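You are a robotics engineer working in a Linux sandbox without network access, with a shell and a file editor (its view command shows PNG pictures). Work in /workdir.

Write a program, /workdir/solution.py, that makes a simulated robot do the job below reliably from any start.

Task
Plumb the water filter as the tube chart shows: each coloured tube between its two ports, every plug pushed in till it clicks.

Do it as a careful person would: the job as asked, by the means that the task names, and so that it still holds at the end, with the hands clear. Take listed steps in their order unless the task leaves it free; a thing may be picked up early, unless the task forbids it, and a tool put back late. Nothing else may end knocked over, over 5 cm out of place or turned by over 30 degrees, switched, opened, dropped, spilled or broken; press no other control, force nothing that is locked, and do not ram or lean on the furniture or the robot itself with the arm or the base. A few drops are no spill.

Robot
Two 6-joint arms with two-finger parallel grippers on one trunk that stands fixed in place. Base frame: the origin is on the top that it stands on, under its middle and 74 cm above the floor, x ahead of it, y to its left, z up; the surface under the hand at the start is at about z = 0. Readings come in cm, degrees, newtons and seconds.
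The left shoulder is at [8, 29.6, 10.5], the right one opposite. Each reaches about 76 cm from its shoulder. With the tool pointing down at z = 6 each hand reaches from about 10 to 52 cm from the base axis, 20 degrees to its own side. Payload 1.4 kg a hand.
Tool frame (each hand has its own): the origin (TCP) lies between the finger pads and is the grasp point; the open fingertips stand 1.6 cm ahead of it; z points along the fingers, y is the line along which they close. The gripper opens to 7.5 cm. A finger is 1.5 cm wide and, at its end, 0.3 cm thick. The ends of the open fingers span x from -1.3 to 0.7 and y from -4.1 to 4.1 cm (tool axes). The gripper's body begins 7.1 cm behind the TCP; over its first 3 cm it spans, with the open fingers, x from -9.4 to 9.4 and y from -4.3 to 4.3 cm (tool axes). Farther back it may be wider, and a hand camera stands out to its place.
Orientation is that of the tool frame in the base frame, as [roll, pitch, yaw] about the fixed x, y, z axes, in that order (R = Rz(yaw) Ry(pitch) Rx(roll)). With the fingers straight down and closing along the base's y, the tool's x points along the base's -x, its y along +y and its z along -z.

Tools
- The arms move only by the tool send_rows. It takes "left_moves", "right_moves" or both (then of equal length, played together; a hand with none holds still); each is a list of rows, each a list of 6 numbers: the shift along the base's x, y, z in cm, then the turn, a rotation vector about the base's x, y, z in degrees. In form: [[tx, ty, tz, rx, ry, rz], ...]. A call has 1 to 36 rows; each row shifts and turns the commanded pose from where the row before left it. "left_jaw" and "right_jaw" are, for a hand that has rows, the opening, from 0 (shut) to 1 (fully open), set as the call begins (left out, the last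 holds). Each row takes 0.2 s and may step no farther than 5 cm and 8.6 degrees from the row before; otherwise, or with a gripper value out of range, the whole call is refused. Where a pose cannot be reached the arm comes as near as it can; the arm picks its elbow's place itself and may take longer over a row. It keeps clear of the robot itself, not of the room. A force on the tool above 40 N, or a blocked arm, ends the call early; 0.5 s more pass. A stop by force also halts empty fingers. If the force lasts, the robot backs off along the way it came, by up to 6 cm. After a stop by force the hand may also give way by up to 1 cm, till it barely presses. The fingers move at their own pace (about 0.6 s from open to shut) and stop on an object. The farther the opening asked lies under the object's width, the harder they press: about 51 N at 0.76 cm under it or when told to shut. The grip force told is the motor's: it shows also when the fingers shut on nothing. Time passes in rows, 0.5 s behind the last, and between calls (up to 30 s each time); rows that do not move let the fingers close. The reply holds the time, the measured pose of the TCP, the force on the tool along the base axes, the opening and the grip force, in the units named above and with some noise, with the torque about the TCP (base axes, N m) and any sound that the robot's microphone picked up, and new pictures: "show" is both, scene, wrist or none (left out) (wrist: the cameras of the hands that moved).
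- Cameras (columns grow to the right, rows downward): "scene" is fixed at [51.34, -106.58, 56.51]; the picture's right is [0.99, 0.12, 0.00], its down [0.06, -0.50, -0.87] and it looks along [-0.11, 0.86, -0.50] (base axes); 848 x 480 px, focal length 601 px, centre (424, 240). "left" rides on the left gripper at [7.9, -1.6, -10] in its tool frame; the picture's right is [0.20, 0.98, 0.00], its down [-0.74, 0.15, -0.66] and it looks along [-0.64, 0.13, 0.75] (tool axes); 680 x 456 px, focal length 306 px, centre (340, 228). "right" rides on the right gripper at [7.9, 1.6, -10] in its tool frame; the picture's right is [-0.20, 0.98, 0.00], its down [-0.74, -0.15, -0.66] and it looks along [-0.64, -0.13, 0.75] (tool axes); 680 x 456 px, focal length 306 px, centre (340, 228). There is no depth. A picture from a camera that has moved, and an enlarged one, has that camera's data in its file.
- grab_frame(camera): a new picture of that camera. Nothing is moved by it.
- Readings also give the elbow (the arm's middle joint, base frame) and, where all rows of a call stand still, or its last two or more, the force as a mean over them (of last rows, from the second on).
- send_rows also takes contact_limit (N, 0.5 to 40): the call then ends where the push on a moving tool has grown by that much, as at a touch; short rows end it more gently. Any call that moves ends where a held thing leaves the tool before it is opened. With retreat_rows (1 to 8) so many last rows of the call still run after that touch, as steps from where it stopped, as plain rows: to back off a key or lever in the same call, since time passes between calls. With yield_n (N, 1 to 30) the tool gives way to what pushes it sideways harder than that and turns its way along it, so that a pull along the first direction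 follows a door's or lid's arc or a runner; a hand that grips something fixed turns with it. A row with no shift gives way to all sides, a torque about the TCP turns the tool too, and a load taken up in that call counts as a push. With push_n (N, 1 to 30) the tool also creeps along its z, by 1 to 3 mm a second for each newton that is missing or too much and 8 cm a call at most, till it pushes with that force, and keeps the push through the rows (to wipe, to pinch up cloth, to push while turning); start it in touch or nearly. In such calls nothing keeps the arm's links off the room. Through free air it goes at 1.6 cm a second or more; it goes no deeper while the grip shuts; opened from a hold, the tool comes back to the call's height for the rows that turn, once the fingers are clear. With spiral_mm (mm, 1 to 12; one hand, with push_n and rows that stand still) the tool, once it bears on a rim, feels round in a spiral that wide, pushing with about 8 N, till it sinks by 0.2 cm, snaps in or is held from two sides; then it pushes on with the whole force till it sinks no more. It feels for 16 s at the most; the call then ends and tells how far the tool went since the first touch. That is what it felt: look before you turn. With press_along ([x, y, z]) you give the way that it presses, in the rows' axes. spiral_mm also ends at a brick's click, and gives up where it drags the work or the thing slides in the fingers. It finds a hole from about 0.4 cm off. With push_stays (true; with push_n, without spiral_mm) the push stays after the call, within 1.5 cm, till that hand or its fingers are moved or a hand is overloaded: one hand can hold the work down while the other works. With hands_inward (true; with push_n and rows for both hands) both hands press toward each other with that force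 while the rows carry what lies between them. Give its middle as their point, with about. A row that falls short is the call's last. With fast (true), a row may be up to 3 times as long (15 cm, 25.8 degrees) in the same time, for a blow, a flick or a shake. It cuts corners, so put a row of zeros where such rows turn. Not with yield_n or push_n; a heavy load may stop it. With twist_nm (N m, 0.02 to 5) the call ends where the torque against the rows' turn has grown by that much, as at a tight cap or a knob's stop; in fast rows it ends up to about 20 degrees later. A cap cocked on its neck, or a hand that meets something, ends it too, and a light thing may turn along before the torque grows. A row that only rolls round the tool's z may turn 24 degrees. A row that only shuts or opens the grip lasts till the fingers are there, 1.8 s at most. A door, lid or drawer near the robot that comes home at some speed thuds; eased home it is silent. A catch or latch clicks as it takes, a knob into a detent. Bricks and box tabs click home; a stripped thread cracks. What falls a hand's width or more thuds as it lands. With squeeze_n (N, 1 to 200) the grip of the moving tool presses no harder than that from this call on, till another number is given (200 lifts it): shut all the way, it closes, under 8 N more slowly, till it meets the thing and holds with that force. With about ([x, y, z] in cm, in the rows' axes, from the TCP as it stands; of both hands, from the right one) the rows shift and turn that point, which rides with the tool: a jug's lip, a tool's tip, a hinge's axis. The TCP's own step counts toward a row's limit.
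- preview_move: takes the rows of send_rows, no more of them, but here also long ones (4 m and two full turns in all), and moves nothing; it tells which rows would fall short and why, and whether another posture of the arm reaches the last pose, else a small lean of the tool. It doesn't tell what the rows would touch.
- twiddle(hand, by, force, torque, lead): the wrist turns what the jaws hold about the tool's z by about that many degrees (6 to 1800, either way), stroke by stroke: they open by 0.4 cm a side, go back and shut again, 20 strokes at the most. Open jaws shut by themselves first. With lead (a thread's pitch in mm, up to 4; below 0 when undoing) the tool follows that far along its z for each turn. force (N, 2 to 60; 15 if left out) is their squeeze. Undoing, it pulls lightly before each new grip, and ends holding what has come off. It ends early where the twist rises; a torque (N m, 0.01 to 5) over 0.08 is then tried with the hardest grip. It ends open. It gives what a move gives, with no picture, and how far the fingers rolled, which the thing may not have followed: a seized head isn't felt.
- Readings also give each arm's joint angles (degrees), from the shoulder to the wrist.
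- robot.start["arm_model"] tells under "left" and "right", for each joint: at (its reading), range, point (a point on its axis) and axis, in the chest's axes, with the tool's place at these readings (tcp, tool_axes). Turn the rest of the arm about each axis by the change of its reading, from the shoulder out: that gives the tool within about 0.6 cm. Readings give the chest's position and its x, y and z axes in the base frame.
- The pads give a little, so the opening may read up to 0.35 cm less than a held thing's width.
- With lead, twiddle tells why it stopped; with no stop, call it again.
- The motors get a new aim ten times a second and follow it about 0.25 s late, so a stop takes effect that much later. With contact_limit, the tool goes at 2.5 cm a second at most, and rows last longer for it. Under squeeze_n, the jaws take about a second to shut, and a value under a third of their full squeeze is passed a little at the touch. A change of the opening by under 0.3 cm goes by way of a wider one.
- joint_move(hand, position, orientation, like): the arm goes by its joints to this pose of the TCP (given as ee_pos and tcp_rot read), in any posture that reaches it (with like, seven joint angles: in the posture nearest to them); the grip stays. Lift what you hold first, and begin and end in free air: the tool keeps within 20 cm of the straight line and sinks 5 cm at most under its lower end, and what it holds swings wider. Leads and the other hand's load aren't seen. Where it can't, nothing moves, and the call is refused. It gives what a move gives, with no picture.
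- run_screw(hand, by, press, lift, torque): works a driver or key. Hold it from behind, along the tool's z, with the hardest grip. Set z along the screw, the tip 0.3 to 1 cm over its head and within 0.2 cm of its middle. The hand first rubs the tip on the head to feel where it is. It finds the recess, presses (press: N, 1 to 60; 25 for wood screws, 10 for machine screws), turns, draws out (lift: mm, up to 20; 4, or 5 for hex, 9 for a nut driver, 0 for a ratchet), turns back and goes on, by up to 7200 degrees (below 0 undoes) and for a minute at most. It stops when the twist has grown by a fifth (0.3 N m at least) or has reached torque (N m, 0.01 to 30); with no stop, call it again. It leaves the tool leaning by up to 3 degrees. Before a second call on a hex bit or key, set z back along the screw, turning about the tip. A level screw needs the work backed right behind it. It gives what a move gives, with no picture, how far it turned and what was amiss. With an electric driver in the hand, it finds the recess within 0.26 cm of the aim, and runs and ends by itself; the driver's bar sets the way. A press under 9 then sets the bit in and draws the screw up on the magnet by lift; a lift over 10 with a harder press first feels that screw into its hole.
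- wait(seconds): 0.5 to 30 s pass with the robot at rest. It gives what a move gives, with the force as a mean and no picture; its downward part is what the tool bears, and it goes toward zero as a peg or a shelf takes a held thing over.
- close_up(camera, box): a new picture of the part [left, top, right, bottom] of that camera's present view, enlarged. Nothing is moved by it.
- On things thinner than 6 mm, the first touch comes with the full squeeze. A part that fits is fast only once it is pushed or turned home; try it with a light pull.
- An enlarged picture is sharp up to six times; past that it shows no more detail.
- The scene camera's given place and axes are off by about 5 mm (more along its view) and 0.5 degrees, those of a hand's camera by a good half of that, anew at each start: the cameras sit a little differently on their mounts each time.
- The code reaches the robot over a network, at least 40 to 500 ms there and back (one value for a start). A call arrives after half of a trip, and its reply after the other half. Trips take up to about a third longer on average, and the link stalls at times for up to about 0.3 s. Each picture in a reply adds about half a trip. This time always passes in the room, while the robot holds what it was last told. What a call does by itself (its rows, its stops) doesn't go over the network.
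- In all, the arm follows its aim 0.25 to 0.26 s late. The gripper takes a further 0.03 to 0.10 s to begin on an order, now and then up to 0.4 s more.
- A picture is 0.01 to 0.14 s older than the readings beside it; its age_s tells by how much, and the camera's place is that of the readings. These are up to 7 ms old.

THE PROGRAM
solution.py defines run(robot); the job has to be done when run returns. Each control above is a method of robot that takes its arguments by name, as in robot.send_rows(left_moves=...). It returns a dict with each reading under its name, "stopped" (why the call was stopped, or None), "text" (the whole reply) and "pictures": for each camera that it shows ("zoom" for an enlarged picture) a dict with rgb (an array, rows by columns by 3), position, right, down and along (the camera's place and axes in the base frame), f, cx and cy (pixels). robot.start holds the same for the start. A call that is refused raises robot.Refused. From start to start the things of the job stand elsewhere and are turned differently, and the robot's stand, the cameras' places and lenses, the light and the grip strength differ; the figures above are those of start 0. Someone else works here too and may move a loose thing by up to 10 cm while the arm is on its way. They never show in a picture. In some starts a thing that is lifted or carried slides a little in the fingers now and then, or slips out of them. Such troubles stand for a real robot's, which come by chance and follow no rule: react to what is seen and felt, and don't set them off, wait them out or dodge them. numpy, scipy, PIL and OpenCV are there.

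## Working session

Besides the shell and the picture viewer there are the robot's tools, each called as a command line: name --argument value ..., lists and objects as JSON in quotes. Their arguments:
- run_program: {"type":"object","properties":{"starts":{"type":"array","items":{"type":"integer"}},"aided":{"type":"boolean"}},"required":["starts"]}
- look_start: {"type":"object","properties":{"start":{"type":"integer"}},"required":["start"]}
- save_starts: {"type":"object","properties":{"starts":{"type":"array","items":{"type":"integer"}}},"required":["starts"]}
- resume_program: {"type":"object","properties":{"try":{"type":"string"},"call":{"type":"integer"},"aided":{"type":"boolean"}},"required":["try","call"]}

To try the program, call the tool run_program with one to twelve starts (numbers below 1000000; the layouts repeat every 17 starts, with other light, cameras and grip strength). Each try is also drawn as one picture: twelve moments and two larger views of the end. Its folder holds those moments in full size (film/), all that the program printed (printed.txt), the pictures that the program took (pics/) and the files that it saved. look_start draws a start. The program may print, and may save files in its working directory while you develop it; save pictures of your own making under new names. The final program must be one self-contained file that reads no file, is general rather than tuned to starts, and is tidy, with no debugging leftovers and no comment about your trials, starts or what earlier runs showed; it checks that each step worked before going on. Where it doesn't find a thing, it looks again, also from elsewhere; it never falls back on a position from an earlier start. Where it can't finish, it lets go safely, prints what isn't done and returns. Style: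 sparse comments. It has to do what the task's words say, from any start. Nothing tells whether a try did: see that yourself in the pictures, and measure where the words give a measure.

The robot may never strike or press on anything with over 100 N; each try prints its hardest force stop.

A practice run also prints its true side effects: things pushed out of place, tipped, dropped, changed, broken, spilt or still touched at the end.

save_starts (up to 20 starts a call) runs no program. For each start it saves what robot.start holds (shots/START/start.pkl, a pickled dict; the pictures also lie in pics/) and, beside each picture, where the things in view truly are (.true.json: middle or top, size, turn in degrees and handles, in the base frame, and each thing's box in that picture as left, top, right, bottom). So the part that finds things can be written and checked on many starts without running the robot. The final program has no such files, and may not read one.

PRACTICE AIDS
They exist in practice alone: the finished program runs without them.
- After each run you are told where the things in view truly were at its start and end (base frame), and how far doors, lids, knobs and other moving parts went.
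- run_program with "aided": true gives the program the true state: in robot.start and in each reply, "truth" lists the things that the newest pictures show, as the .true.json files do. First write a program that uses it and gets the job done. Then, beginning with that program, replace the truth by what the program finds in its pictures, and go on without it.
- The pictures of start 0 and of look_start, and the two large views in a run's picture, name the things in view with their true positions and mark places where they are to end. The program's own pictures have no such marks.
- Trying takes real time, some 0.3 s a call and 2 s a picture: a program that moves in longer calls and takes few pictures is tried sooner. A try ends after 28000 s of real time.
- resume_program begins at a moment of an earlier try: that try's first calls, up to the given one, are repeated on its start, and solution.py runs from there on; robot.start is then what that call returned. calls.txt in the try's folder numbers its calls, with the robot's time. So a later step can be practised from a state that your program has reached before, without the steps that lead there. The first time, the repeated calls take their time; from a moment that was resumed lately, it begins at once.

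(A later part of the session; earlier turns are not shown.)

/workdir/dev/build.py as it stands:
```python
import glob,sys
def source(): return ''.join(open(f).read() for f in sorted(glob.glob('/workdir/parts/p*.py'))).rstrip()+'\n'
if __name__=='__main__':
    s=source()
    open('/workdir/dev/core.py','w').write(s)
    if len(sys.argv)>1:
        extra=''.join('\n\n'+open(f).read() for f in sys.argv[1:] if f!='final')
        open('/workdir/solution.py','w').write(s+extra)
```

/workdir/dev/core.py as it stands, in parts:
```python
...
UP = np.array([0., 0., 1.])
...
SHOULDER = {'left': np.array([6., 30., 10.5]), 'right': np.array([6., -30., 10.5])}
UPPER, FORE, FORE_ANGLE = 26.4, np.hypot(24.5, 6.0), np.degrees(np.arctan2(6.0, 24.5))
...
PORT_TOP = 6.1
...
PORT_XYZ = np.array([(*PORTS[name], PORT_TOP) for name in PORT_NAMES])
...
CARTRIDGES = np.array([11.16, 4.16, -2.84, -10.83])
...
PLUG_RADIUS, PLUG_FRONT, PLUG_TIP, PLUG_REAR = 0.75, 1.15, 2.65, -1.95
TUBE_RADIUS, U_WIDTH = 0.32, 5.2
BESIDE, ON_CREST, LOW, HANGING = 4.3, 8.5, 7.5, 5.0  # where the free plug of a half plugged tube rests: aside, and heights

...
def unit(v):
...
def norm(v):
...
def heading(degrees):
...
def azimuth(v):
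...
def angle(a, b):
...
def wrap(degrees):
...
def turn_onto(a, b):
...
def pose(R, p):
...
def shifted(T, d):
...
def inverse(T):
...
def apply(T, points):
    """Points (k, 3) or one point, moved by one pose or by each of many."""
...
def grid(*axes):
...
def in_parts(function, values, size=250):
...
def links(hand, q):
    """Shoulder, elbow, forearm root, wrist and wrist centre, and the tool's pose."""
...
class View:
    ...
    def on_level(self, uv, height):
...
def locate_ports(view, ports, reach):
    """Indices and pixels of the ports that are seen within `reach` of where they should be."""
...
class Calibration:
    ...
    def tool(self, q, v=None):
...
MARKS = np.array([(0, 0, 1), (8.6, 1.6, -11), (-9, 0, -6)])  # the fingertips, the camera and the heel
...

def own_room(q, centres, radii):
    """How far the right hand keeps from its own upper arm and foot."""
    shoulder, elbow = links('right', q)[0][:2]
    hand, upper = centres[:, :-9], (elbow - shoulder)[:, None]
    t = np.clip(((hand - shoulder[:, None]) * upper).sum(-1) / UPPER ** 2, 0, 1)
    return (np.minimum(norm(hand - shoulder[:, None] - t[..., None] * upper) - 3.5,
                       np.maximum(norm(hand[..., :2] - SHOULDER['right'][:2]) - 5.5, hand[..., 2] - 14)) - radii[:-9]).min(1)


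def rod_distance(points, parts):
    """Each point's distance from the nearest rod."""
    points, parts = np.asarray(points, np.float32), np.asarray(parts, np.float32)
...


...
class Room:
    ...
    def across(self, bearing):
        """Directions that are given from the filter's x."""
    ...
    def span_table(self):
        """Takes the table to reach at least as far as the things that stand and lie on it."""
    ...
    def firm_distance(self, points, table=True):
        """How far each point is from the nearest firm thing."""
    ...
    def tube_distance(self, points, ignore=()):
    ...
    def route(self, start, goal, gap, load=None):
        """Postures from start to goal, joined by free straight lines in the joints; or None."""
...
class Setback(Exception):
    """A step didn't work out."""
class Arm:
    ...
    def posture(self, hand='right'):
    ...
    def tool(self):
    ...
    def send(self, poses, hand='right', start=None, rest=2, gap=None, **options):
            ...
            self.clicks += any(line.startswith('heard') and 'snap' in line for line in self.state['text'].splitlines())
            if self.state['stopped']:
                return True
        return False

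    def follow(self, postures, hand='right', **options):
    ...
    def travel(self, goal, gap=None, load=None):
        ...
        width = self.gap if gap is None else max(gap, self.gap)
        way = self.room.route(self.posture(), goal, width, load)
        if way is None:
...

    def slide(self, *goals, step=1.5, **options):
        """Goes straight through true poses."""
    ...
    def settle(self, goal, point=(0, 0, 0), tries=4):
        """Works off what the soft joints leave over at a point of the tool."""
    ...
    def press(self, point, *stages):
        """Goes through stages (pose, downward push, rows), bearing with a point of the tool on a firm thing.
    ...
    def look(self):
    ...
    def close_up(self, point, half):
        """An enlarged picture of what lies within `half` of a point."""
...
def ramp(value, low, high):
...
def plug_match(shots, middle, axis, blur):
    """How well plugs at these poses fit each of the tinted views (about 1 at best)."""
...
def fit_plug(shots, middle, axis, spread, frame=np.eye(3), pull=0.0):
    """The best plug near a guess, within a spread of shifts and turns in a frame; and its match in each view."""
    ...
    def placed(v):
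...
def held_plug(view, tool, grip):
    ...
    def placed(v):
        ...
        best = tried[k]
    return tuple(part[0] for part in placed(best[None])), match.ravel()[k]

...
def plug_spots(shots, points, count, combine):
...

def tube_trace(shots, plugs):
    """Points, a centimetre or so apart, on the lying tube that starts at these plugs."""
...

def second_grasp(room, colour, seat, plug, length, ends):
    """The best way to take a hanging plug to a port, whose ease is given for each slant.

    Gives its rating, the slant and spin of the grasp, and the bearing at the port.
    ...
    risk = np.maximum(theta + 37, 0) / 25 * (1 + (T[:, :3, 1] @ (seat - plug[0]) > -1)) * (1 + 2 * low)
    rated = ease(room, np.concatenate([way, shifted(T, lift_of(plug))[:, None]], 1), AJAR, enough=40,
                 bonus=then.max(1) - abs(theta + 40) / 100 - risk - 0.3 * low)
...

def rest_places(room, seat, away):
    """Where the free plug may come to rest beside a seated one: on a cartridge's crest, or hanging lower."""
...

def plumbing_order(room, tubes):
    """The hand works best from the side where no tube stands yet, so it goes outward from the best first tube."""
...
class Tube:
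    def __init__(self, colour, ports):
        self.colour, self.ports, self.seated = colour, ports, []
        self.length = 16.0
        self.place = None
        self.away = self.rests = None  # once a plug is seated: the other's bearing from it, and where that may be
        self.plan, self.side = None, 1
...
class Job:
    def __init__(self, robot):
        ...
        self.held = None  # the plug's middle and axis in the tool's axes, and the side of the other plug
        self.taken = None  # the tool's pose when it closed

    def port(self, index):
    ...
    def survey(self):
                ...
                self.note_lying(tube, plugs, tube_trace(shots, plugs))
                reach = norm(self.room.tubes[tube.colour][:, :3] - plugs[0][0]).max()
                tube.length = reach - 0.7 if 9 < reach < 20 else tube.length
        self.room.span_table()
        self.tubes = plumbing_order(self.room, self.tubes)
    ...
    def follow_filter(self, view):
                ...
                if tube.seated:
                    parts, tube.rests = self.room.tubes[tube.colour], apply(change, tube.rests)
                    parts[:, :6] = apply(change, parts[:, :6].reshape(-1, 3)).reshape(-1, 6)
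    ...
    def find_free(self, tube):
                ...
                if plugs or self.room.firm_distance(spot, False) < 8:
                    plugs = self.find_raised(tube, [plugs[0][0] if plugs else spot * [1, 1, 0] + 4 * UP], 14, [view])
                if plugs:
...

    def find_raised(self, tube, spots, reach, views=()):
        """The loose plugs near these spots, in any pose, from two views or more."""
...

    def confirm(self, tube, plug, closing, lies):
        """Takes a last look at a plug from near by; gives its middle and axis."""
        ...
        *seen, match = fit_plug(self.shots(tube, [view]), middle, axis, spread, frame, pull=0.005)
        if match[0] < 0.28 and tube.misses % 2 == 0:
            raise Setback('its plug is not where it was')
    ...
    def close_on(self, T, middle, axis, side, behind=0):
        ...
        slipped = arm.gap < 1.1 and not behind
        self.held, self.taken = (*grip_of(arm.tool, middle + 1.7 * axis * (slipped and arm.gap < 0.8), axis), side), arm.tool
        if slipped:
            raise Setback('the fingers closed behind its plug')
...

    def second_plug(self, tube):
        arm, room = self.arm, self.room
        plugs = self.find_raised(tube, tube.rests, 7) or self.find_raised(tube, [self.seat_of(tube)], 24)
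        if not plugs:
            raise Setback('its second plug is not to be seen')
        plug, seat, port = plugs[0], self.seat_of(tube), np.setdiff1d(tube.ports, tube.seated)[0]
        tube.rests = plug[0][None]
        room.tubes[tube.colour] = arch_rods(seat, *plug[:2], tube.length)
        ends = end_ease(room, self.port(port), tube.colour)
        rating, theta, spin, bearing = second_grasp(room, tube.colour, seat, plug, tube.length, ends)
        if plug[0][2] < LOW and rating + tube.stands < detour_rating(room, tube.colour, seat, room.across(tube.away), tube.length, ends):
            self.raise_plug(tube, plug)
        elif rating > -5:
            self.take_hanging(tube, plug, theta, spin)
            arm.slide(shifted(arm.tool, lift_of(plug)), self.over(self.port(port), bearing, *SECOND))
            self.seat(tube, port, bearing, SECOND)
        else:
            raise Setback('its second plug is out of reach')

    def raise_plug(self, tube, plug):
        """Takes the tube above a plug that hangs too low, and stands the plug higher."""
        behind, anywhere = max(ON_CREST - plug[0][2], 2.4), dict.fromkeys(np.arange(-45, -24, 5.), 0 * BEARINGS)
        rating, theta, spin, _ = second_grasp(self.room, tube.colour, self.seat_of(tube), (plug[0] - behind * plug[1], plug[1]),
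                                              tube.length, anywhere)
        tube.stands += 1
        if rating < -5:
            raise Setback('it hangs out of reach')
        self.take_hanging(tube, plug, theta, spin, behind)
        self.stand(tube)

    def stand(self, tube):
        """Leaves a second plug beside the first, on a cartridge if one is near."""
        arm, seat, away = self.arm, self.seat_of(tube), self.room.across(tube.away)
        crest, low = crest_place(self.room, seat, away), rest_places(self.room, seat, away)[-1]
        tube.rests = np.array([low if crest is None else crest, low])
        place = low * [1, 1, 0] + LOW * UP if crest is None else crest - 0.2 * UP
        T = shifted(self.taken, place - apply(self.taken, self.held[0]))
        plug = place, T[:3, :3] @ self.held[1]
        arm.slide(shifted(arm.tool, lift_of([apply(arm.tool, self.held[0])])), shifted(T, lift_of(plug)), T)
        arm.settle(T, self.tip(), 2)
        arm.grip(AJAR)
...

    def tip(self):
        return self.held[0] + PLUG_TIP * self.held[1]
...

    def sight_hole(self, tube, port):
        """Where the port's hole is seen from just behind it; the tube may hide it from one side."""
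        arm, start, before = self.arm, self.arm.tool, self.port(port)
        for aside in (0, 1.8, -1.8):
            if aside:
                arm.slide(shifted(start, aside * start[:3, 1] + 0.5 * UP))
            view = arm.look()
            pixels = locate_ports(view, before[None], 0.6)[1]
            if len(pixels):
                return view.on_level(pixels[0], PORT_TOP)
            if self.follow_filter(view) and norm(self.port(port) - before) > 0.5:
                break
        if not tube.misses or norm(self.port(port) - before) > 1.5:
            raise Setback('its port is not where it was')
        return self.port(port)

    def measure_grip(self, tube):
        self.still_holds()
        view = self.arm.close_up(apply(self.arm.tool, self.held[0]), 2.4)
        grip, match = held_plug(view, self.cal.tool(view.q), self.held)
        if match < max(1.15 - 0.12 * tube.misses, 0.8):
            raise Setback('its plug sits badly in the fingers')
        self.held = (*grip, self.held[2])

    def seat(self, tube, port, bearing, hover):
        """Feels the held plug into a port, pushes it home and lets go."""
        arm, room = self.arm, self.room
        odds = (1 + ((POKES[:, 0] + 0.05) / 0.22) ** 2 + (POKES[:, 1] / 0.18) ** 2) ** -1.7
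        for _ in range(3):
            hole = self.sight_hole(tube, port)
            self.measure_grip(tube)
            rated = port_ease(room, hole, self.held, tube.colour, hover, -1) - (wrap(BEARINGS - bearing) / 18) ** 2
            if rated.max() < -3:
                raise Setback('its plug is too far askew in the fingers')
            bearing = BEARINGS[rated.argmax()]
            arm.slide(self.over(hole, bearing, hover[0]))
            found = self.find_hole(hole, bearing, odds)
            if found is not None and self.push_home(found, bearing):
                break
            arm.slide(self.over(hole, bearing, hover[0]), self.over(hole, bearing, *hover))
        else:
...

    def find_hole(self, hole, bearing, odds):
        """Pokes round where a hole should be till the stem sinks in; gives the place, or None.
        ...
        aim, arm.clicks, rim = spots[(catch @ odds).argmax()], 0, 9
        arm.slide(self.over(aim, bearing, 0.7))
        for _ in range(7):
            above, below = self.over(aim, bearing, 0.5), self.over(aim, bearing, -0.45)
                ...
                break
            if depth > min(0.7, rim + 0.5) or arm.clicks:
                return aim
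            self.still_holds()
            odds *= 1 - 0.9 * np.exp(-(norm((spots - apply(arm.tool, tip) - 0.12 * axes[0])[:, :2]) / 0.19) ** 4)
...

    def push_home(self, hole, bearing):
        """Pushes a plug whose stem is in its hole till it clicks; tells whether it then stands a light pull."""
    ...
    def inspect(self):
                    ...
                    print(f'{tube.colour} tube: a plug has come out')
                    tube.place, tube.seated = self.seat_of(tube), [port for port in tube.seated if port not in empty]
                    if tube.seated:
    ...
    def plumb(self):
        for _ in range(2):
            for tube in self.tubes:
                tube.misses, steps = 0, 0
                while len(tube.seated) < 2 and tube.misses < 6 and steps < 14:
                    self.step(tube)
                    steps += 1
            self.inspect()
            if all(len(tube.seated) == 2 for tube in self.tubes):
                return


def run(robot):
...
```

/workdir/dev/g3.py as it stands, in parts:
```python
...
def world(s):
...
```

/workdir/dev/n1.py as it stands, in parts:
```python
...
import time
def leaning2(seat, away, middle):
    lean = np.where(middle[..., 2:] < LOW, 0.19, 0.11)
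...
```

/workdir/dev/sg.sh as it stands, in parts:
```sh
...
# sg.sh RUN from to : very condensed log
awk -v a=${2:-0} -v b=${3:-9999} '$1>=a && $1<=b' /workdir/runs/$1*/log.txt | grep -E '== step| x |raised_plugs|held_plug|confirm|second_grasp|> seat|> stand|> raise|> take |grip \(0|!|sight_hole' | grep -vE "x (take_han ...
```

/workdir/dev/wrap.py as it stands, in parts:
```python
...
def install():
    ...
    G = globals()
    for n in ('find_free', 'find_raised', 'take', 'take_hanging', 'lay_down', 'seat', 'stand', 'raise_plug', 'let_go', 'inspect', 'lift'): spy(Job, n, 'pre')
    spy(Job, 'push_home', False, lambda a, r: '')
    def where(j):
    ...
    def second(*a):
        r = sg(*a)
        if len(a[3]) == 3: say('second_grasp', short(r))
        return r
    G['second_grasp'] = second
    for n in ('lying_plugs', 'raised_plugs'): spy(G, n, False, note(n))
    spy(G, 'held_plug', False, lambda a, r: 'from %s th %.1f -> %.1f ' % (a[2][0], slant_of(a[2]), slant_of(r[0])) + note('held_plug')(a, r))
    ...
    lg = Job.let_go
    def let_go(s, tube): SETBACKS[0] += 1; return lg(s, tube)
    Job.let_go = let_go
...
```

View /workdir/pics/a.png

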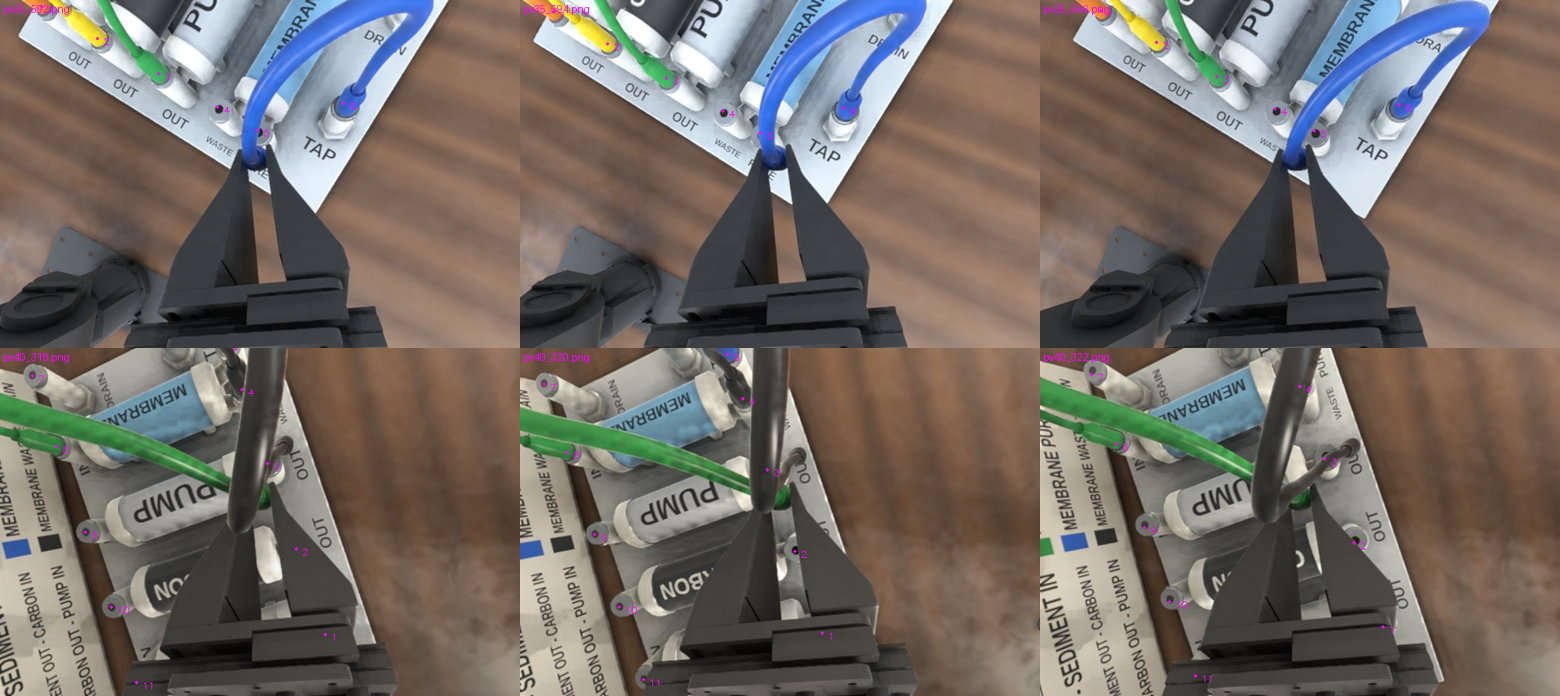

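```bash
cd /workdir/dev; sed -n '/^def turn_onto/,/^def pose/p;/^def links/,/^def tool_axes/p' ../parts/p1_geometry.py; cat ed.py; cat fake.py | head -70
```

```text
def turn_onto(a, b):
    return turn(unit(np.cross(a, b)) * angle(a, b)[..., None])


def pose(R, p):
def links(hand, q):
    """Shoulder, elbow, forearm root, wrist and wrist centre, and the tool's pose."""
    q = np.radians(np.asarray(q, float))
    out = heading(np.degrees(q[..., 0]))
    side = np.cross(UP, out)

    def ray(a):
        return np.sin(a)[..., None] * out + np.cos(a)[..., None] * UP

    bend, pitch = q[..., 1] + q[..., 2], q[..., 1] + q[..., 2] + q[..., 3]
    shoulder = SHOULDER[hand] + 2 * out
    elbow = shoulder + UPPER * ray(q[..., 1])
    root = elbow + 6 * ray(bend - np.pi / 2)
    wrist = root + 24.5 * ray(bend)
    centre = wrist + WRIST * ray(pitch)
    s, c = np.sin(q[..., 4:5]), np.cos(q[..., 4:5])
    z = s * ray(pitch) + c * side
    x = np.cos(q[..., 5:6]) * ray(pitch + np.pi / 2) + np.sin(q[..., 5:6]) * (s * side - c * ray(pitch))
    T = pose(np.stack([x, np.cross(z, x), z], -1), centre + TOOL_X * x + TOOL_Z * z)
    return (shoulder, elbow, root, wrist, centre, ray(pitch - np.pi / 2)), T


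def forward(hand, q):
    return links(hand, q)[1]


def joints(hand, T):
    """Joint angles (elbow up, signs as on the right arm) for tool poses; nan where out of reach."""
    x, z = T[..., :3, 0], T[..., :3, 2]
    w = T[..., :3, 3] - TOOL_X * x - TOOL_Z * z - SHOULDER[hand]
    q1 = np.arctan2(w[..., 1], w[..., 0])
    c, s = np.cos(q1), np.sin(q1)
    z_out, z_side = c * z[..., 0] + s * z[..., 1], c * z[..., 1] - s * z[..., 0]
    x_out, x_side = c * x[..., 0] + s * x[..., 1], c * x[..., 1] - s * x[..., 0]
    pitch = np.arctan2(z_out, z[..., 2]) % (2 * np.pi)
    lean = np.arcsin(np.clip(z_side, -1, 1))
    along = np.sin(pitch) * x_out + np.cos(pitch) * x[..., 2]
    roll = np.arctan2(x_side * np.cos(lean) - along * np.sin(lean),
                      np.cos(pitch) * x_out - np.sin(pitch) * x[..., 2])
    r = np.hypot(w[..., 0], w[..., 1]) - 2 - WRIST * np.sin(pitch)
    h = w[..., 2] - WRIST * np.cos(pitch)
    with np.errstate(invalid='ignore'):
        bend = np.arccos((r * r + h * h - UPPER ** 2 - FORE ** 2) / (2 * UPPER * FORE))
    q2 = np.arctan2(r, h) - np.arctan2(FORE * np.sin(bend), UPPER + FORE * np.cos(bend))
    q3 = bend + np.radians(FORE_ANGLE)
    return np.degrees(np.stack([q1, q2, q3, pitch - q2 - q3, np.pi / 2 - lean, roll], -1))


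def sprung(q, point, wrench):
    """The right arm's aims at which its joints' springs bear a force and a torque (N cm) at a point of the tool."""
    here, moved = forward('right', q)[..., None, :, :], forward('right', q[..., None, :] + 0.01 * np.eye(6))
    twist = moved[..., :3, :3] @ np.swapaxes(here[..., :3, :3], -1, -2)
    motion = np.concatenate([apply(moved, point) - apply(here, point), twist[..., [2, 0, 1], [1, 2, 0]]], -1)
    return q - np.degrees(motion @ wrench / np.radians(1) / STIFFNESS)


def joint_room(q):
    return np.nan_to_num(np.minimum(q - Q_LOW, Q_HIGH - q), nan=-99).min(-1)


def tool_axes(axis, closing, theta):
def sub(path, old, new, count=1):
    s=open(path).read(); assert old in s,(path,old[:60]); open(path,'w').write(s.replace(old,new,count))
def cut(path, a, b, new):
    s=open(path).read(); i=s.index(a); j=s.index(b,i) if b else len(s); open(path,'w').write(s[:i]+new+s[j:])
P1,P2,P3,P4,P5,P6,P7=['/workdir/parts/'+n for n in ('p1_geometry.py','p2_calibration.py','p3_room.py','p4_arm.py','p5_sight.py','p6_plan.py','p7_job.py')]
from near import *
class Fake:
    def __init__(s,start): s.start=start; s.T=None; s.gap=3; s.obj=1.3; s.log=[]
    def reply(s):
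        return {'right_ee_pos':s.T[:3,3],'right_tcp_rot':Rotation.from_matrix(s.T[:3,:3]).as_euler('xyz',degrees=True),'right_grip_width':s.gap,'right_wrist_force':[0,0,0],'right_torque':[0,0,0],'text':'heard: snap','stopped':None}
    def send_rows(s,right_moves,right_jaw=None,**k):
        for r in right_moves: s.T=pose(turn(r[3:])@s.T[:3,:3],s.T[:3,3]+r[:3]); s.log.append(s.T)
        if right_jaw is not None: s.gap=max(right_jaw*7.5,s.obj)
        return s.reply()
def job_at(R,n):
    S=R.state(n); rb=Fake(S['start']); j=Job(rb); j.white=S['white']; vars(j.cal).update(S['cal']); vars(j.room).update(S['room'])
    for d in S['tubes']: t=Tube(d['colour'],d['ports']); vars(t).update(d); j.tubes.append(t)
    r=[r for m,k,r in R.D['rows'] if m<=n and 'right_moves' in k][-1]; rb.T=reading_pose(r,'right'); j.arm.state=rb.reply()
    j.confirm=lambda t,p,*a:p[:2]; j.sight_hole=lambda t,p:j.port(p); j.measure_grip=lambda t:None; j.push_home=lambda *a:True
    return j,rb
if __name__=='__main__':
    R=Run('026_start22'); j,rb=job_at(R,388); t=[t for t in j.tubes if t.colour=='green'][0]; seat=j.seat_of(t)
    plug=[d for d in R.items('raised_plugs') if d[1]==392][0][5][0]; t.away=azimuth(plug[0]-seat)-azimuth(j.cal.board[:3,0]); print(plug,seat,t.away)
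    j.find_raised=lambda *a:[plug]; rb.obj=.5
    j.second_plug(t); print(t.stands,t.rests,apply(inverse(j.cal.board),t.rests)); 
    for T in rb.log[-34:]: print(apply(inverse(j.cal.board),j.cal.tool(joints('right',T))[:3,3]),j.room.clearances(joints('right',T),3))
    plug=(t.rests[0],leaning(seat,t.rests[0]),.7); rb.obj=1.3; j.second_plug(t); print(t.seated)
    j,rb=job_at(R,388); t=[t for t in j.tubes if t.colour=='green'][0]; t.away=150; j.find_raised=lambda *a:[plug]; rb.obj=.5; j.inspect=lambda:0; j.step(t); print(t.rests)
    j,rb=job_at(R,274); t=[t for t in j.tubes if t.colour=='yellow'][0]; pl=[d for d in R.items('lying_plugs') if d[1]==276][0][5]; j.find_free=lambda t:pl; t.plan=None; j.step(t); print(t.seated,t.away,t.rests)
```

```bash
cd /workdir/dev; cp -r ../parts parts_v2; cat > e10a.py <<'E'
from ed import *
sub(P1,"BESIDE, ON_CREST, LOW, HANGING = 4.3, 8.5, 7.5, 5.0  # where the free plug of a half plugged tube rests: aside, and heights",
       "BESIDE, ON_CREST, LOW = 4.3, 8.5, 7.5  # where the free plug of a half plugged tube rests: aside, and heights")
# room and arm
cut(P3,'def own_room','def rod_distance','''def own_room(q, centres, radii):
    """How far the right hand keeps from its own upper arm and foot, and the wrist from the first joint's axis."""
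    shoulder, elbow, _, _, wrist, _ = links('right', q)[0]
    hand, upper = centres[:, :-9], (elbow - shoulder)[:, None]
    t = np.clip(((hand - shoulder[:, None]) * upper).sum(-1) / UPPER ** 2, 0, 1)
    room = np.minimum(norm(hand - shoulder[:, None] - t[..., None] * upper) - 3.5,
                      np.maximum(norm(hand[..., :2] - SHOULDER['right'][:2]) - 5.5, hand[..., 2] - 14)) - radii[:-9]
    return np.minimum(room.min(1), ((wrist - shoulder) * heading(q[:, 0])).sum(1) - 2)


''')
sub(P4,"""            if self.state['stopped']:
                return True
        return False
""","""            if self.state['stopped'] or 'out of reach' in self.state['text']:
                break
        return bool(self.state['stopped'])
""")
cut(P4,"        way = self.room.route(self.posture(), goal, width, load)","    def slide","""        for _ in range(2):
            way = self.room.route(self.posture(), goal, width, load)
            if way is None:
                raise Setback('no free way')
            if self.follow(way, gap=gap):
                raise Setback('the arm was stopped on its way')
            if norm(apply(self.tool, MARKS) - apply(self.cal.tool(goal), MARKS)).max() < 4:
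                return
        raise Setback('the arm fell short')

""")
# sight
sub(P5,"    return tuple(part[0] for part in placed(best[None])), match.ravel()[k]",
       "    return tuple(part[0] * [1, 0, 1] for part in placed(best[None])), match.ravel()[k]")
cut(P5,'def leaning','def tube_trace','''def sag(length):
    """How far the free plug of a tube hangs below an upright one."""
    return 0.2 * (length - 4.7)


def leaning(seat, away, middle):
    """The axis of that plug; it points a little toward the upright one, and away from where it would hang by itself."""
    inward = np.where(middle[..., 2:] < seat[2], 0.19, 0.11) * unit((seat - middle) * [1, 1, 0])
    return unit(-UP + inward + (middle - seat - BESIDE * away) * [1, 1, 0] / 7.5)


def hanging_plug(shots, room, seat, away, length, rest):
    """The free plug beside an upright one, as (middle, axis, match); it is likeliest at `rest`."""
    def odds(middles, axes):
        spine = middles[:, None] + np.array([-1, 0.8, 2.3])[:, None] * axes[:, None]
        free = (room.firm_distance(spine) - [PLUG_RADIUS, PLUG_RADIUS, 0.35]).min(1)
        raised, aside = middles[:, 2] - seat[2] + sag(length), norm((middles - seat - BESIDE * away)[:, :2])
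        unpropped = np.minimum(free, np.maximum(raised, 0.3 * aside))
        return (0.5 * np.minimum(free + 0.3, 0) + 0.3 * np.minimum(raised + 0.3, 0) - 0.15 * ramp(unpropped, 0.4, 1.4)
                - 0.12 * ramp(norm(middles - rest), 0.6, 2.5) - 0.1 * ramp(aside, 2.5, 8))

    def merged(match):
        return np.sort(match, 0)[len(shots) > 2:].mean(0)

    x, y, z = grid(*[np.arange(-8.4, 8.5, 0.3)] * 2, np.arange(-sag(length), 2.4, 0.3))
    middles = seat + np.stack([x, y, z], 1)[abs(np.hypot(x, y) - 5.5) < 3]
    rated = odds(middles, leaning(seat, away, middles))
    middles, rated, found = middles[rated > -0.28], rated[rated > -0.28], []
    rated += in_parts(lambda part: merged(plug_match(shots, part, leaning(seat, away, part), 0.35)), middles, 2000)
    for _ in range(3):
        guess = middles[rated.argmax()]
        rated[norm(middles - guess) < 1.5] = -9
        middle, axis, match = fit_plug(shots, guess, leaning(seat, away, guess), [0.2, 0.2, 0.2 * (len(shots) > 1), 3, 3, 3], pull=0.006)
        found.append((middle, axis, merged(match) + odds(middle[None], axis[None])[0]))
    return max(found, key=lambda plug: plug[2])


def raised_plugs(shots, room, centre, reach):
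    """The loose plugs near a point, in any pose, that two views or more show."""
    space = np.concatenate([table_grid(centre, reach, 0.35, z) for z in np.arange(0.75, 10.5, 0.35)])
    found, rng = [], np.random.default_rng(2)

    def fits(middles, axes):
        inside = room.firm_distance(middles[:, None] + np.array([-1, 0.8, 2.2])[:, None] * axes[:, None]) - [0.4, 0.4, -0.2]
        return 0.5 * np.minimum(inside.min(1), 0) - 0.15 * np.maximum(middles[:, 2] - 9.5, 0)

    for spot in plug_spots(shots, space, 6, lambda v: np.sort(np.nan_to_num(v, nan=0.3), 0)[-2:][0]):
        axes = unit(rng.normal(size=(900, 3)))
        middles = spot + rng.uniform(-1.2, 1.2, (len(axes), 1)) * axes
        k = (plug_match(shots, middles, axes, 0.35).mean(0) + fits(middles, axes)).argmax()
        middle, axis, match = fit_plug(shots, middles[k], axes[k], [0.3, 0.3, 0.3, 8, 8, 8])
        found.append((middle, axis, np.sort(match)[-2:][0] + fits(middle[None], axis[None])[0]))
    return distinct(found, 0.33)


''')
# plan
sub(P6,'''def second_grasp(room, colour, seat, plug, length, ends):
    """The best way to take a hanging plug to a port, whose ease is given for each slant.
''','''def setting_down(plug, goal):
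    """The move that bears a plug's tip on that of a goal, and turns its axis most of the way."""
    R = turn_onto(plug[1], unit(0.4 * plug[1] + 0.6 * goal[1]))
    return pose(R, goal[0] + PLUG_TIP * goal[1] - 0.45 * UP - R @ (plug[0] + PLUG_TIP * plug[1]))


def second_grasp(room, colour, seat, plug, length, ends, move=np.eye(4)):
    """The best way to take a hanging plug to a port, whose ease is given for each slant, or else through a move.
''')
sub(P6,"np.concatenate([way, shifted(T, lift_of(plug))[:, None]], 1), AJAR, enough=40,","np.concatenate([way, np.stack([shifted(T, lift_of(plug)), move @ T], 1)], 1), AJAR, enough=40,")
cut(P6,'def rest_places','def plumbing_order','''def perch(room, seat, away):
    """The nearest place where the free plug beside a seated one stands firm, pointing into a cartridge.

    Gives its middle, and the shift of its tip from where that would hang.
    """
    crests = apply(room.cal.board, np.stack(grid(np.arange(-5.25, 5.3, 0.25), CARTRIDGES, [0]), 1))
    shifts = 0.85 * (crests - seat - 3.58 * away) * [1, 1, 0]
    middles = (seat + 4.1 * away + 0.76 * shifts) * [1, 1, 0] + ON_CREST * UP
    k = (norm(shifts) + 9 * (norm((middles - seat)[:, :2]) < 3.9)).argmin()
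    return middles[k], shifts[k]


def rest_place(room, seat, away, length):
    """Where that plug is to rest, and the shift that lands it there; no shift if it is left to hang."""
    middle, shift = perch(room, seat, away)
    if norm(shift) < min(2 * sag(length) - 1.4, 2.8):
        return middle, shift
    x, y, z = apply(inverse(room.cal.board), seat + BESIDE * away)
    off = y - CARTRIDGES[abs(CARTRIDGES - y).argmin()]
    return apply(room.cal.board, [x, y + np.sign(off) * max(3 - abs(off), 0) * (abs(x) < 6.8), z - sag(length)]), None


def detour_rating(room, colour, seat, away, length, ends):
    """The rating for standing a low plug on a cartridge, and taking it from there."""
    middle, shift = perch(room, seat, away)
    if norm(shift) > 4.4:
        return -3
    return max(second_grasp(room, colour, seat, (middle, leaning(seat, away, middle)), length, ends)[0] - 1.2, -3)


def first_ports(room, colour, ports, length):
    """For either side (along the tool's y) that the other plug may be on: a rating, a port and a bearing."""
    places, grip = apply(room.cal.board, PORT_XYZ[ports]), usual_grip(SLANT)
    ends, best = [end_ease(room, place, colour) for place in places], {}
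    for k in (0, 1):
        seat, first = places[k] + PLUG_FRONT * UP, port_ease(room, places[k], grip, colour, FIRST)
        for side in (1, -1):
            aways = side * room.across(BEARINGS)
            rests = [rest_place(room, seat, away, length) for away in aways]
            crowd = room.tube_distance(densify(u_line(seat, -UP, aways, length)), (colour,)).min(1)
            rated = (first + 0.3 * np.minimum(crowd - 2, 0) - (angle(aways, places[1 - k] - places[k]) / 80) ** 2
                     - [0 if shift is None else 0.08 * shift @ shift for _, shift in rests])
            promise = rated + [0.35 * rest[2] for rest, _ in rests]
            for j in [j for j in np.argsort(-promise)[:3] if rated[j] > max(best.get(side, (0,))[0] - 2.2, -2)]:
                rest, shift = rests[j]
                then = second_grasp(room, colour, seat, (rest, leaning(seat, aways[j], rest)), length, ends[1 - k])[0]
                if shift is not None:
                    landing = holding(grip, seat + shift + (STEM + 0.6) * UP, -UP, side * aways[j])
                    then += max(min(ease(room, landing[None, None], 1.3, (colour,), spare=2)[0], 0), -3)
                elif then < 1.2:
                    then = max(then, detour_rating(room, colour, seat, aways[j], length, ends[1 - k]))
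                best[side] = max(best.get(side, (-9,)), (rated[j] + then, ports[k], BEARINGS[j]))
    return best


''')
# job
sub(P7,"        self.length = 16.0\n","        self.length = 6 + 0.54 * norm(PORT_XYZ[ports[0]] - PORT_XYZ[ports[1]])  # from its plugs to its bend\n")
sub(P7,"self.away = self.rests = None  # once a plug is seated: the other's bearing from it, and where that may be","self.away = self.rest = None  # once a plug is seated: the other's bearing from it, and where that should be")
sub(P7,"        self.taken = None  # the tool's pose when it closed\n","""        self.taken = None  # the tool's pose when it closed, and the plug's
        self.offsets = [np.array([-0.04, 0])]  # how far ahead of and beside their pictures the holes have been felt
""")
cut(P7,"                reach = norm(self.room.tubes","        self.room.span_table()","")
sub(P7,"parts, tube.rests = self.room.tubes[tube.colour], apply(change, tube.rests)","parts, tube.rest = self.room.tubes[tube.colour], apply(change, tube.rest)")
sub(P7,"self.find_raised(tube, [plugs[0][0] if plugs else spot * [1, 1, 0] + 4 * UP], 14, [view])","self.find_raised(tube, plugs[0][0] if plugs else spot * [1, 1, 0] + 4 * UP, 14, [view])")
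cut(P7,"    def find_raised","    def confirm",'''    def another_view(self, tube, spots, views, slopes, distances, wide):
        """Adds to the views of these spots one from elsewhere."""
        spots, eyes = np.atleast_2d(spots), [view.camera[:3, 3] for view in views]
        view = self.look_at(np.r_[spots + 0.8 * UP, spots - 0.8 * UP], slopes, distances, eyes, [tube.colour], wide)
        views.append(filter_view(view, self.room))

    def find_raised(self, tube, centre, reach, views=()):
        """The loose plugs near a point, in any pose, from two views or more."""
        views, spots = [filter_view(view, self.room) for view in views], centre
        for sure in (None, 0.58, 0.5, 0.44)[len(views):]:
            self.another_view(tube, spots, views, (15., 30, 45), (26, 31, 36), False)
            if sure:
                plugs = raised_plugs(self.shots(tube, views), self.room, centre, reach)
                if plugs and plugs[0][2] > sure - 0.1 * (tube.colour == 'black'):
                    return plugs
                spots = [plug[0] for plug in plugs] or spots
        return []

    def find_hanging(self, tube):
        """The free plug of a tube whose other plug is seated."""
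        views, spots = [], tube.rest
        for sure in (None, 0.48, 0.38, 0.28):
            self.another_view(tube, spots, views, (30., 40, 52), (20, 24, 29), True)
            if sure:
                plug = hanging_plug(self.shots(tube, views), self.room, *self.stance(tube), tube.length, tube.rest)
                if plug[2] > sure:
                    return plug
                spots = [plug[0], tube.rest]
        for plug in self.find_raised(tube, self.stance(tube)[0], 24):
            return plug
        raise Setback('its second plug is not to be seen')

''')
sub(P7,"if match[0] < 0.28 and","if match[0] < 0.24 and")
sub(P7,"""        self.held, self.taken = (*grip_of(arm.tool, middle + 1.7 * axis * (slipped and arm.gap < 0.8), axis), side), arm.tool
""","""        middle = middle + 1.7 * axis * (slipped and arm.gap < 0.8)
        self.held, self.taken = (*grip_of(arm.tool, middle, axis), side), (arm.tool, (middle, axis))
""")
cut(P7,"    def second_plug","    def tip(self)",'''    def second_plug(self, tube):
        arm, room, plug = self.arm, self.room, self.find_hanging(tube)
        (seat, away), port = self.stance(tube), np.setdiff1d(tube.ports, tube.seated)[0]
        self.note_hanging(tube, plug)
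        ends = end_ease(room, self.port(port), tube.colour)
        rating, theta, spin, bearing = second_grasp(room, tube.colour, seat, plug, tube.length, ends)
        if plug[0][2] < LOW and rating + 0.5 * tube.stands < detour_rating(room, tube.colour, seat, away, tube.length, ends):
            self.raise_plug(tube, plug)
        elif rating > -5:
            self.take_hanging(tube, plug, theta, spin)
            arm.slide(shifted(arm.tool, lift_of(plug)), self.over(self.port(port), bearing, *SECOND))
            self.seat(tube, port, bearing, SECOND)
        else:
            raise Setback('its second plug is out of reach')

    def raise_plug(self, tube, plug):
        """Takes the tube above a plug that hangs too low, and stands the plug on a cartridge."""
        behind, anywhere = max(ON_CREST - plug[0][2], 2.4), dict.fromkeys(np.arange(-45, -24, 5.), 0 * BEARINGS)
        seat, away = self.stance(tube)
        middle = perch(self.room, seat, away)[0]
        goal = middle, leaning(seat, away, middle)
        rating, theta, spin, _ = second_grasp(self.room, tube.colour, seat, (plug[0] - behind * plug[1], plug[1]), tube.length,
                                              anywhere, setting_down(plug, goal))
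        tube.stands += 1
        if rating < -5:
            raise Setback('it hangs out of reach')
        self.take_hanging(tube, plug, theta, spin, behind)
        self.stand(tube, goal)

    def stand(self, tube, goal):
        """Leaves a second plug in a pose beside the first."""
        arm, T = self.arm, self.taken[0]
        T = setting_down((apply(T, self.held[0]), T[:3, :3] @ self.held[1]), goal) @ T
        if norm(T[:3, 3] - arm.tool[:3, 3]) > 1:
            arm.slide(shifted(arm.tool, lift_of([apply(arm.tool, self.held[0])])), shifted(T, lift_of(goal)))
            arm.settle(shifted(T, 0.9 * UP), self.tip(), 2)
            arm.slide(T)
        arm.grip(AJAR)
        self.held = None
        self.note_hanging(tube, goal)
        arm.slide(*way_out(self.room, arm.tool, goal[1], arm.gap))

    def stance(self, tube):
        """The middle of a tube's first plug, and the way from there to where the other would hang by itself."""
        return self.port(tube.seated[0]) + PLUG_FRONT * UP, self.room.across(tube.away)

    def note_hanging(self, tube, plug):
        tube.rest = plug[0]
        self.room.tubes[tube.colour] = arch_rods(self.stance(tube)[0], *plug[:2], tube.length)

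''')
cut(P7,"    def sight_hole","    def find_hole",'''    def sight_hole(self, tube, port):
        """Where the port's hole is seen from just behind it; where the tube hides it, its neighbours tell."""
        arm, start, before, guess = self.arm, self.arm.tool, self.port(port), None
        for aside in (0, 1.8, -1.8):
            if aside:
                arm.slide(shifted(start, aside * start[:3, 1] + 0.5 * UP))
            view = arm.look()
            pixels = locate_ports(view, self.port(port)[None], 0.6)[1]
            if not len(pixels) and self.follow_filter(view):
                if norm(self.port(port) - before) > 2:
                    raise Setback('its port is not where it was')
                ports = self.port(np.argsort(norm(PORT_XYZ - PORT_XYZ[port])))
                found, seen = locate_ports(view, ports, 0.6)
                if len(found):
                    guess, pixels = view.on_level(seen[0], PORT_TOP) + ports[0] - ports[found[0]], seen[found == 0]
            if len(pixels):
                return view.on_level(pixels[0], PORT_TOP)
        if guess is None and not tube.misses:
            raise Setback('its port is not to be seen')
        return self.port(port) if guess is None else guess

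    def measure_grip(self):
        """Finds out how the plug sits in the fingers; the bigger a change, the clearer it has to be. Tells its size."""
        self.still_holds()
        view = self.arm.close_up(apply(self.arm.tool, self.held[0]), 2.4)
        grip, match = held_plug(view, self.cal.tool(view.q), self.held)
        change = angle(grip[1], self.held[1])
        if match < min(0.85 + 0.012 * change, 1):
            return 0
        self.held = (*grip, self.held[2])
        return change

    def other_plug(self, tube, rest=None):
        """Where the tube's free plug is seen beside the held one, or None; and where it would hang by itself."""
        view = filter_view(self.arm.look(), self.room)
        held, away = apply(self.arm.tool, self.held[0]), unit(self.held[2] * self.arm.tool[:3, 1] * [1, 1, 0])
        rest = held + BESIDE * away - sag(tube.length) * UP if rest is None else rest
        middle, _, match = hanging_plug(self.shots(tube, [view]), self.room, held, away, tube.length, rest)
        return (middle if match > 0.3 else rest) * [1, 1, 0]

    def land(self, tube, hole, bearing, shift):
        """Lowers a first plug by way of a shift from its hole, so that the other comes to stand on a cartridge."""
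        arm, clear = self.arm, sag(tube.length) + 0.4
        arm.slide(self.over(hole + shift, bearing, FIRST[0]), self.over(hole + shift, bearing, clear), step=1, rest=8)
        error = (hole + shift + BESIDE * self.held[2] * self.room.across(bearing)) * [1, 1, 0] - self.other_plug(tube)
        T = shifted(arm.tool, error * (norm(error) < 1.5))
        arm.settle(T, self.tip(), 2)
        arm.slide(shifted(T, (0.6 + self.depth()) * UP), self.over(hole, bearing, 0.7), step=0.5)

    def seat(self, tube, port, bearing, hover):
        """Feels the held plug into a port, pushes it home and lets go."""
        arm, room = self.arm, self.room
        odds = (1 + norm((POKES - np.mean(self.offsets, 0)) / [0.2, 0.17]) ** 2) ** -1.7
        for tries in range(4):
            hole = self.sight_hole(tube, port)
            change = self.measure_grip()
            rated = port_ease(room, hole, self.held, tube.colour, hover, -1) - (wrap(BEARINGS - bearing) / 18) ** 2
            if rated.max() > -3:
                bearing = BEARINGS[rated.argmax()]
            elif change > 6:
                raise Setback('its plug is too far askew in the fingers')
            seat, away = hole + PLUG_FRONT * UP, self.held[2] * room.across(bearing)
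            rest, shift = (seat, None) if tube.seated else rest_place(room, seat, away, tube.length)
            if shift is None:
                arm.slide(self.over(hole, bearing, hover[0]), self.over(hole, bearing, 0.7))
            else:
                self.land(tube, hole, bearing, shift)
            found = self.find_hole(hole, bearing, odds)
            if found is not None:
                fallen = shift is not None and tries < 2 and not arm.clicks and norm((self.other_plug(tube, rest) - rest)[:2]) > 1.4
                if not fallen and self.push_home(found, bearing, hole):
                    break
            arm.slide(shifted(arm.tool, (hover[0] + self.depth()) * UP), self.over(hole, bearing, *hover))
        else:
            raise Setback('its plug did not go in')
        arm.grip(AJAR)
        tube.seated.append(port)
        tube.away, tube.misses, self.held = bearing + 180 * (self.held[2] < 0), 0, None
        self.note_hanging(tube, (rest, -UP if len(tube.seated) > 1 else leaning(seat, away, rest)))
        way = way_out(room, arm.tool, -UP, arm.gap)
        room.plugged.add(port)
        arm.slide(*way)

''')
sub(P7,"""        arm.slide(self.over(aim, bearing, 0.7))
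        for _ in range(7):""","""        for _ in range(7):""")
sub(P7,"""            if depth > min(0.7, rim + 0.5) or arm.clicks:
                return aim""","""            if depth > min(0.7, rim + 0.5) or arm.clicks:
                odds *= 0.05 + catch[norm(spots - aim).argmin()]
                return aim""")
cut(P7,"    def push_home","    def let_go",'''    def push_home(self, hole, bearing, seen):
        """Pushes a plug whose stem is in its hole till it clicks; tells whether it then stands a light pull."""
        arm, seated = self.arm, self.over(hole, bearing, -STEM)
        for force in (21, 26, 30):
            if not arm.clicks:
                arm.press(self.tip(), (seated, force, 4))
        pushed = max(self.depth(), STEM + 0.3)
        for force in (6, 10, 14):
            arm.press(self.tip(), (seated, -force, 5))
            risen = pushed - self.depth()
            if risen > 1.5 or arm.force[2] < -3:
                break
        offset = self.room.across(bearing + np.array([90, 0])) @ (apply(arm.tool, self.tip()) - seen)
        arm.press(self.tip(), (seated, 0, 2))
        self.still_holds()
        if risen > 1.5 or not arm.clicks:
            return False
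        self.offsets.append(np.clip(offset, -0.4, 0.4))
        return True

''')
sub(P7,"                    self.stand(tube)\n","                    self.stand(tube, self.taken[1])\n")
cut(P7,"                    tube.place, tube.seated = self.seat_of","    def plumb","""                    tube.place, tube.seated = self.stance(tube)[0], [port for port in tube.seated if port not in empty]
                    if tube.seated:
                        tube.away = azimuth(PORT_XYZ[sum(tube.ports) - tube.seated[0]] - PORT_XYZ[tube.seated[0]])
                        tube.rest = rest_place(self.room, *self.stance(tube), tube.length)[0]

""")
sub(P7,'"""Where the tube\'s free plug is seen beside the held one, or None; and where it would hang by itself."""','"""Over what point the tube\'s free plug is seen beside the held one; it should be at `rest`, or else hang freely."""')
E
python3 e10a.py; grep -n "seat_of\|rests\b\|HANGING\|crest_place" ../parts/*.py wrap.py
python3 - <<'E'
from ed import *
W='/workdir/dev/wrap.py'
sub(W,"'find_free', 'find_raised',","'find_free', 'find_raised', 'find_hanging', 'land',")
sub(W,"for n in ('lying_plugs', 'raised_plugs'):","for n in ('lying_plugs', 'raised_plugs', 'hanging_plug'):")
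sub(W,"    spy(Job, 'push_home', False, lambda a, r: '')","    spy(Job, 'push_home', False, lambda a, r: np.mean(a[0].offsets, 0)); spy(Job, 'other_plug')")
sub(W,"if len(a[3]) == 3: say('second_grasp'","if len(a[3]) == 3 or len(a) > 6: say('second_grasp'")
sub('/workdir/dev/sg.sh',"raised_plugs|","raised_plugs|hanging_plug|other_plug|> land|")
E
cat > g8.py <<'E'
from g3 import *
import time
for s in (list(map(int,sys.argv[1:])) or sorted(W)):
    room,L=world(s); cal=room.cal; out=''; tot=0; ts=[Tube(c,np.array(ports)) for c,ports in CH.items()]
    t0=time.process_time(); ts=plumbing_order(room,ts); t0=time.process_time()-t0
    for t in ts:
        c,ports=t.colour,list(t.ports); ln=t.length; plan=first_ports(room,c,np.array(ports),ln)
        if not plan: out+=' | %s NONE'%c[:3]
        else:
            side=max(plan,key=plan.get); r,p,b=plan[side]; tot+=r
            seat=apply(cal.board,PORT_XYZ[p])+PLUG_FRONT*UP; away=side*room.across(b); rest,shift=rest_place(room,seat,away,ln)
            ends=end_ease(room,apply(cal.board,PORT_XYZ[sum(ports)-p]),c); g=second_grasp(room,c,seat,(rest,leaning(seat,away,rest)),ln,ends)
            out+=' | %s %.1f p%d b%d %s %.1f %d b%d'%(c[:3],r,p,wrap(b),'L(K%.1f)'%detour_rating(room,c,seat,away,ln,ends) if shift is None else 'C%.1f'%norm(shift),g[0],g[1],wrap(g[3]))
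        a,b=apply(room.cal.board,PORT_XYZ[ports])+1.15*UP; room.tubes[c]=arch_rods(a,b,-UP,ln); room.plugged|=set(ports)
    print(s,'%.0fs'%t0,'%.1f'%tot,out,flush=True)
E
export OMP_NUM_THREADS=1 OPENBLAS_NUM_THREADS=1; python3 build.py; (python3 g8.py 0 1 2 3 4 5 6 7 8 > /tmp/o1.txt 2>&1 & python3 g8.py 9 10 11 12 13 14 15 16 > /tmp/o2.txt 2>&1; wait); cat /tmp/o1.txt /tmp/o2.txt
```

```text
../parts/p1_geometry.py:45:BESIDE, ON_CREST, LOW = 4.3, 8.5, 7.5  # where the free plug of a half plugged tube rests: aside, and heights
../parts/p6_plan.py:173:    crests = apply(room.cal.board, np.stack(grid(np.arange(-5.25, 5.3, 0.25), CARTRIDGES, [0]), 1))
../parts/p6_plan.py:174:    shifts = 0.85 * (crests - seat - 3.58 * away) * [1, 1, 0]
../parts/p6_plan.py:206:            rests = [rest_place(room, seat, away, length) for away in aways]
../parts/p6_plan.py:209:                     - [0 if shift is None else 0.08 * shift @ shift for _, shift in rests])
../parts/p6_plan.py:210:            promise = rated + [0.35 * rest[2] for rest, _ in rests]
../parts/p6_plan.py:212:                rest, shift = rests[j]
0 31s 13.2  | blu 2.4 p6 b-80 L(K0.9) 1.6 -40 b-90 | bla 2.7 p4 b150 C0.2 1.8 -45 b160 | gre 2.8 p8 b170 C0.5 1.8 -40 b160 | yel 2.1 p9 b-180 C0.1 1.1 -30 b170 | ora 1.1 p10 b-170 C0.5 0.3 -20 b-180 | red 2.0 p11 b-170 C0.5 1.7 -40 b-130
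1 20s 16.6  | red 2.8 p11 b0 C0.1 2.1 -45 b10 | ora 3.1 p1 b0 C0.1 2.1 -40 b-10 | yel 3.0 p2 b-10 C0.5 2.1 -40 b-20 | gre 2.8 p8 b-30 C1.6 2.0 -45 b-30 | bla 2.8 p4 b-40 C0.5 2.1 -45 b-40 | blu 2.1 p6 b-50 L(K0.6) 1.1 -40 b-50
2 29s 15.5  | red 3.0 p11 b0 C0.1 2.1 -45 b10 | ora 3.1 p1 b0 C0.1 2.1 -40 b-10 | yel 2.7 p2 b-10 C0.5 2.0 -40 b-20 | gre 2.4 p8 b-30 C1.6 1.6 -45 b-30 | bla 2.2 p7 b-40 L(K-1.2) 1.2 -45 b-40 | blu 2.1 p6 b-70 L(K0.4) 1.3 -40 b-50
3 20s 15.8  | bla 2.7 p4 b160 C0.6 1.8 -40 b-60 | blu 2.6 p5 b-70 L(K-3.0) 1.6 -40 b-70 | gre 3.0 p8 b-180 C0.1 2.1 -40 b170 | yel 3.0 p9 b-170 C0.5 2.1 -45 b-160 | ora 2.8 p10 b-170 C0.5 2.1 -40 b-150 | red 1.7 p11 b-160 C1.0 1.2 -35 b-120
Traceback (most recent call last):
  File "/workdir/dev/g8.py", line 4, in <module>
    room,L=world(s); cal=room.cal; out=''; tot=0; ts=[Tube(c,np.array(ports)) for c,ports in CH.items()]
           ~~~~~^^^
  File "/workdir/dev/g3.py", line 5, in world
    cal=cals[s][1]; room=Room(cal,PARKED); room.chart=W[s][1]; L={}
        ~~~~^^^
KeyError: 4
9 36s 16.9  | blu 2.8 p6 b160 L(K-3.0) 1.8 -40 b-80 | bla 2.6 p4 b160 C0.6 1.5 -45 b160 | gre 3.1 p8 b170 C0.5 2.1 -40 b170 | yel 3.1 p9 b-180 C0.1 2.1 -45 b-170 | ora 2.9 p10 b-170 C0.5 2.0 -45 b-150 | red 2.4 p11 b-160 C1.0 1.7 -40 b-130
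10 26s 16.9  | red 3.1 p11 b-10 C0.5 2.1 -45 b10 | ora 3.1 p1 b-10 C0.5 2.1 -40 b-10 | yel 2.7 p9 b-20 C1.0 2.1 -45 b-30 | gre 2.7 p8 b-40 C2.1 2.0 -45 b-40 | bla 2.7 p4 b-60 C1.6 2.0 -45 b-50 | blu 2.6 p5 b-70 L(K-3.0) 1.6 -40 b-70
11 20s 16.1  | blu 2.8 p6 b160 L(K-3.0) 1.8 -40 b-70 | bla 2.3 p4 b160 C0.6 1.4 -45 b170 | gre 3.0 p8 b-180 C0.1 2.1 -40 b170 | yel 3.0 p9 b-170 C0.5 2.1 -45 b-170 | ora 2.9 p10 b-170 C0.5 2.1 -40 b-150 | red 2.1 p11 b-160 C1.0 1.5 -40 b-120
12 24s 16.8  | red 3.0 p11 b-10 C0.5 2.1 -45 b10 | ora 3.1 p1 b-10 C0.5 2.1 -40 b-10 | yel 2.7 p9 b-20 C1.0 1.9 -45 b-20 | gre 2.8 p8 b-30 C1.6 2.1 -45 b-40 | bla 2.7 p4 b-50 C1.1 2.1 -45 b-40 | blu 2.5 p5 b-60 L(K-3.0) 1.6 -40 b-60
13 10s 14.5  | bla 1.9 p4 b170 C1.1 0.9 -45 b-60 | blu 2.5 p6 b-70 L(K0.4) 1.6 -40 b-70 | gre 2.7 p8 b-180 C0.1 2.0 -40 b-180 | yel 2.7 p9 b-170 C0.5 2.1 -45 b-170 | ora 2.4 p10 b-170 C0.5 2.1 -40 b-160 | red 2.4 p11 b-160 C1.0 2.1 -40 b-150
Traceback (most recent call last):
  File "/workdir/dev/g8.py", line 4, in <module>
    room,L=world(s); cal=room.cal; out=''; tot=0; ts=[Tube(c,np.array(ports)) for c,ports in CH.items()]
           ~~~~~^^^
  File "/workdir/dev/g3.py", line 5, in world
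    cal=cals[s][1]; room=Room(cal,PARKED); room.chart=W[s][1]; L={}
        ~~~~^^^
KeyError: 14
```

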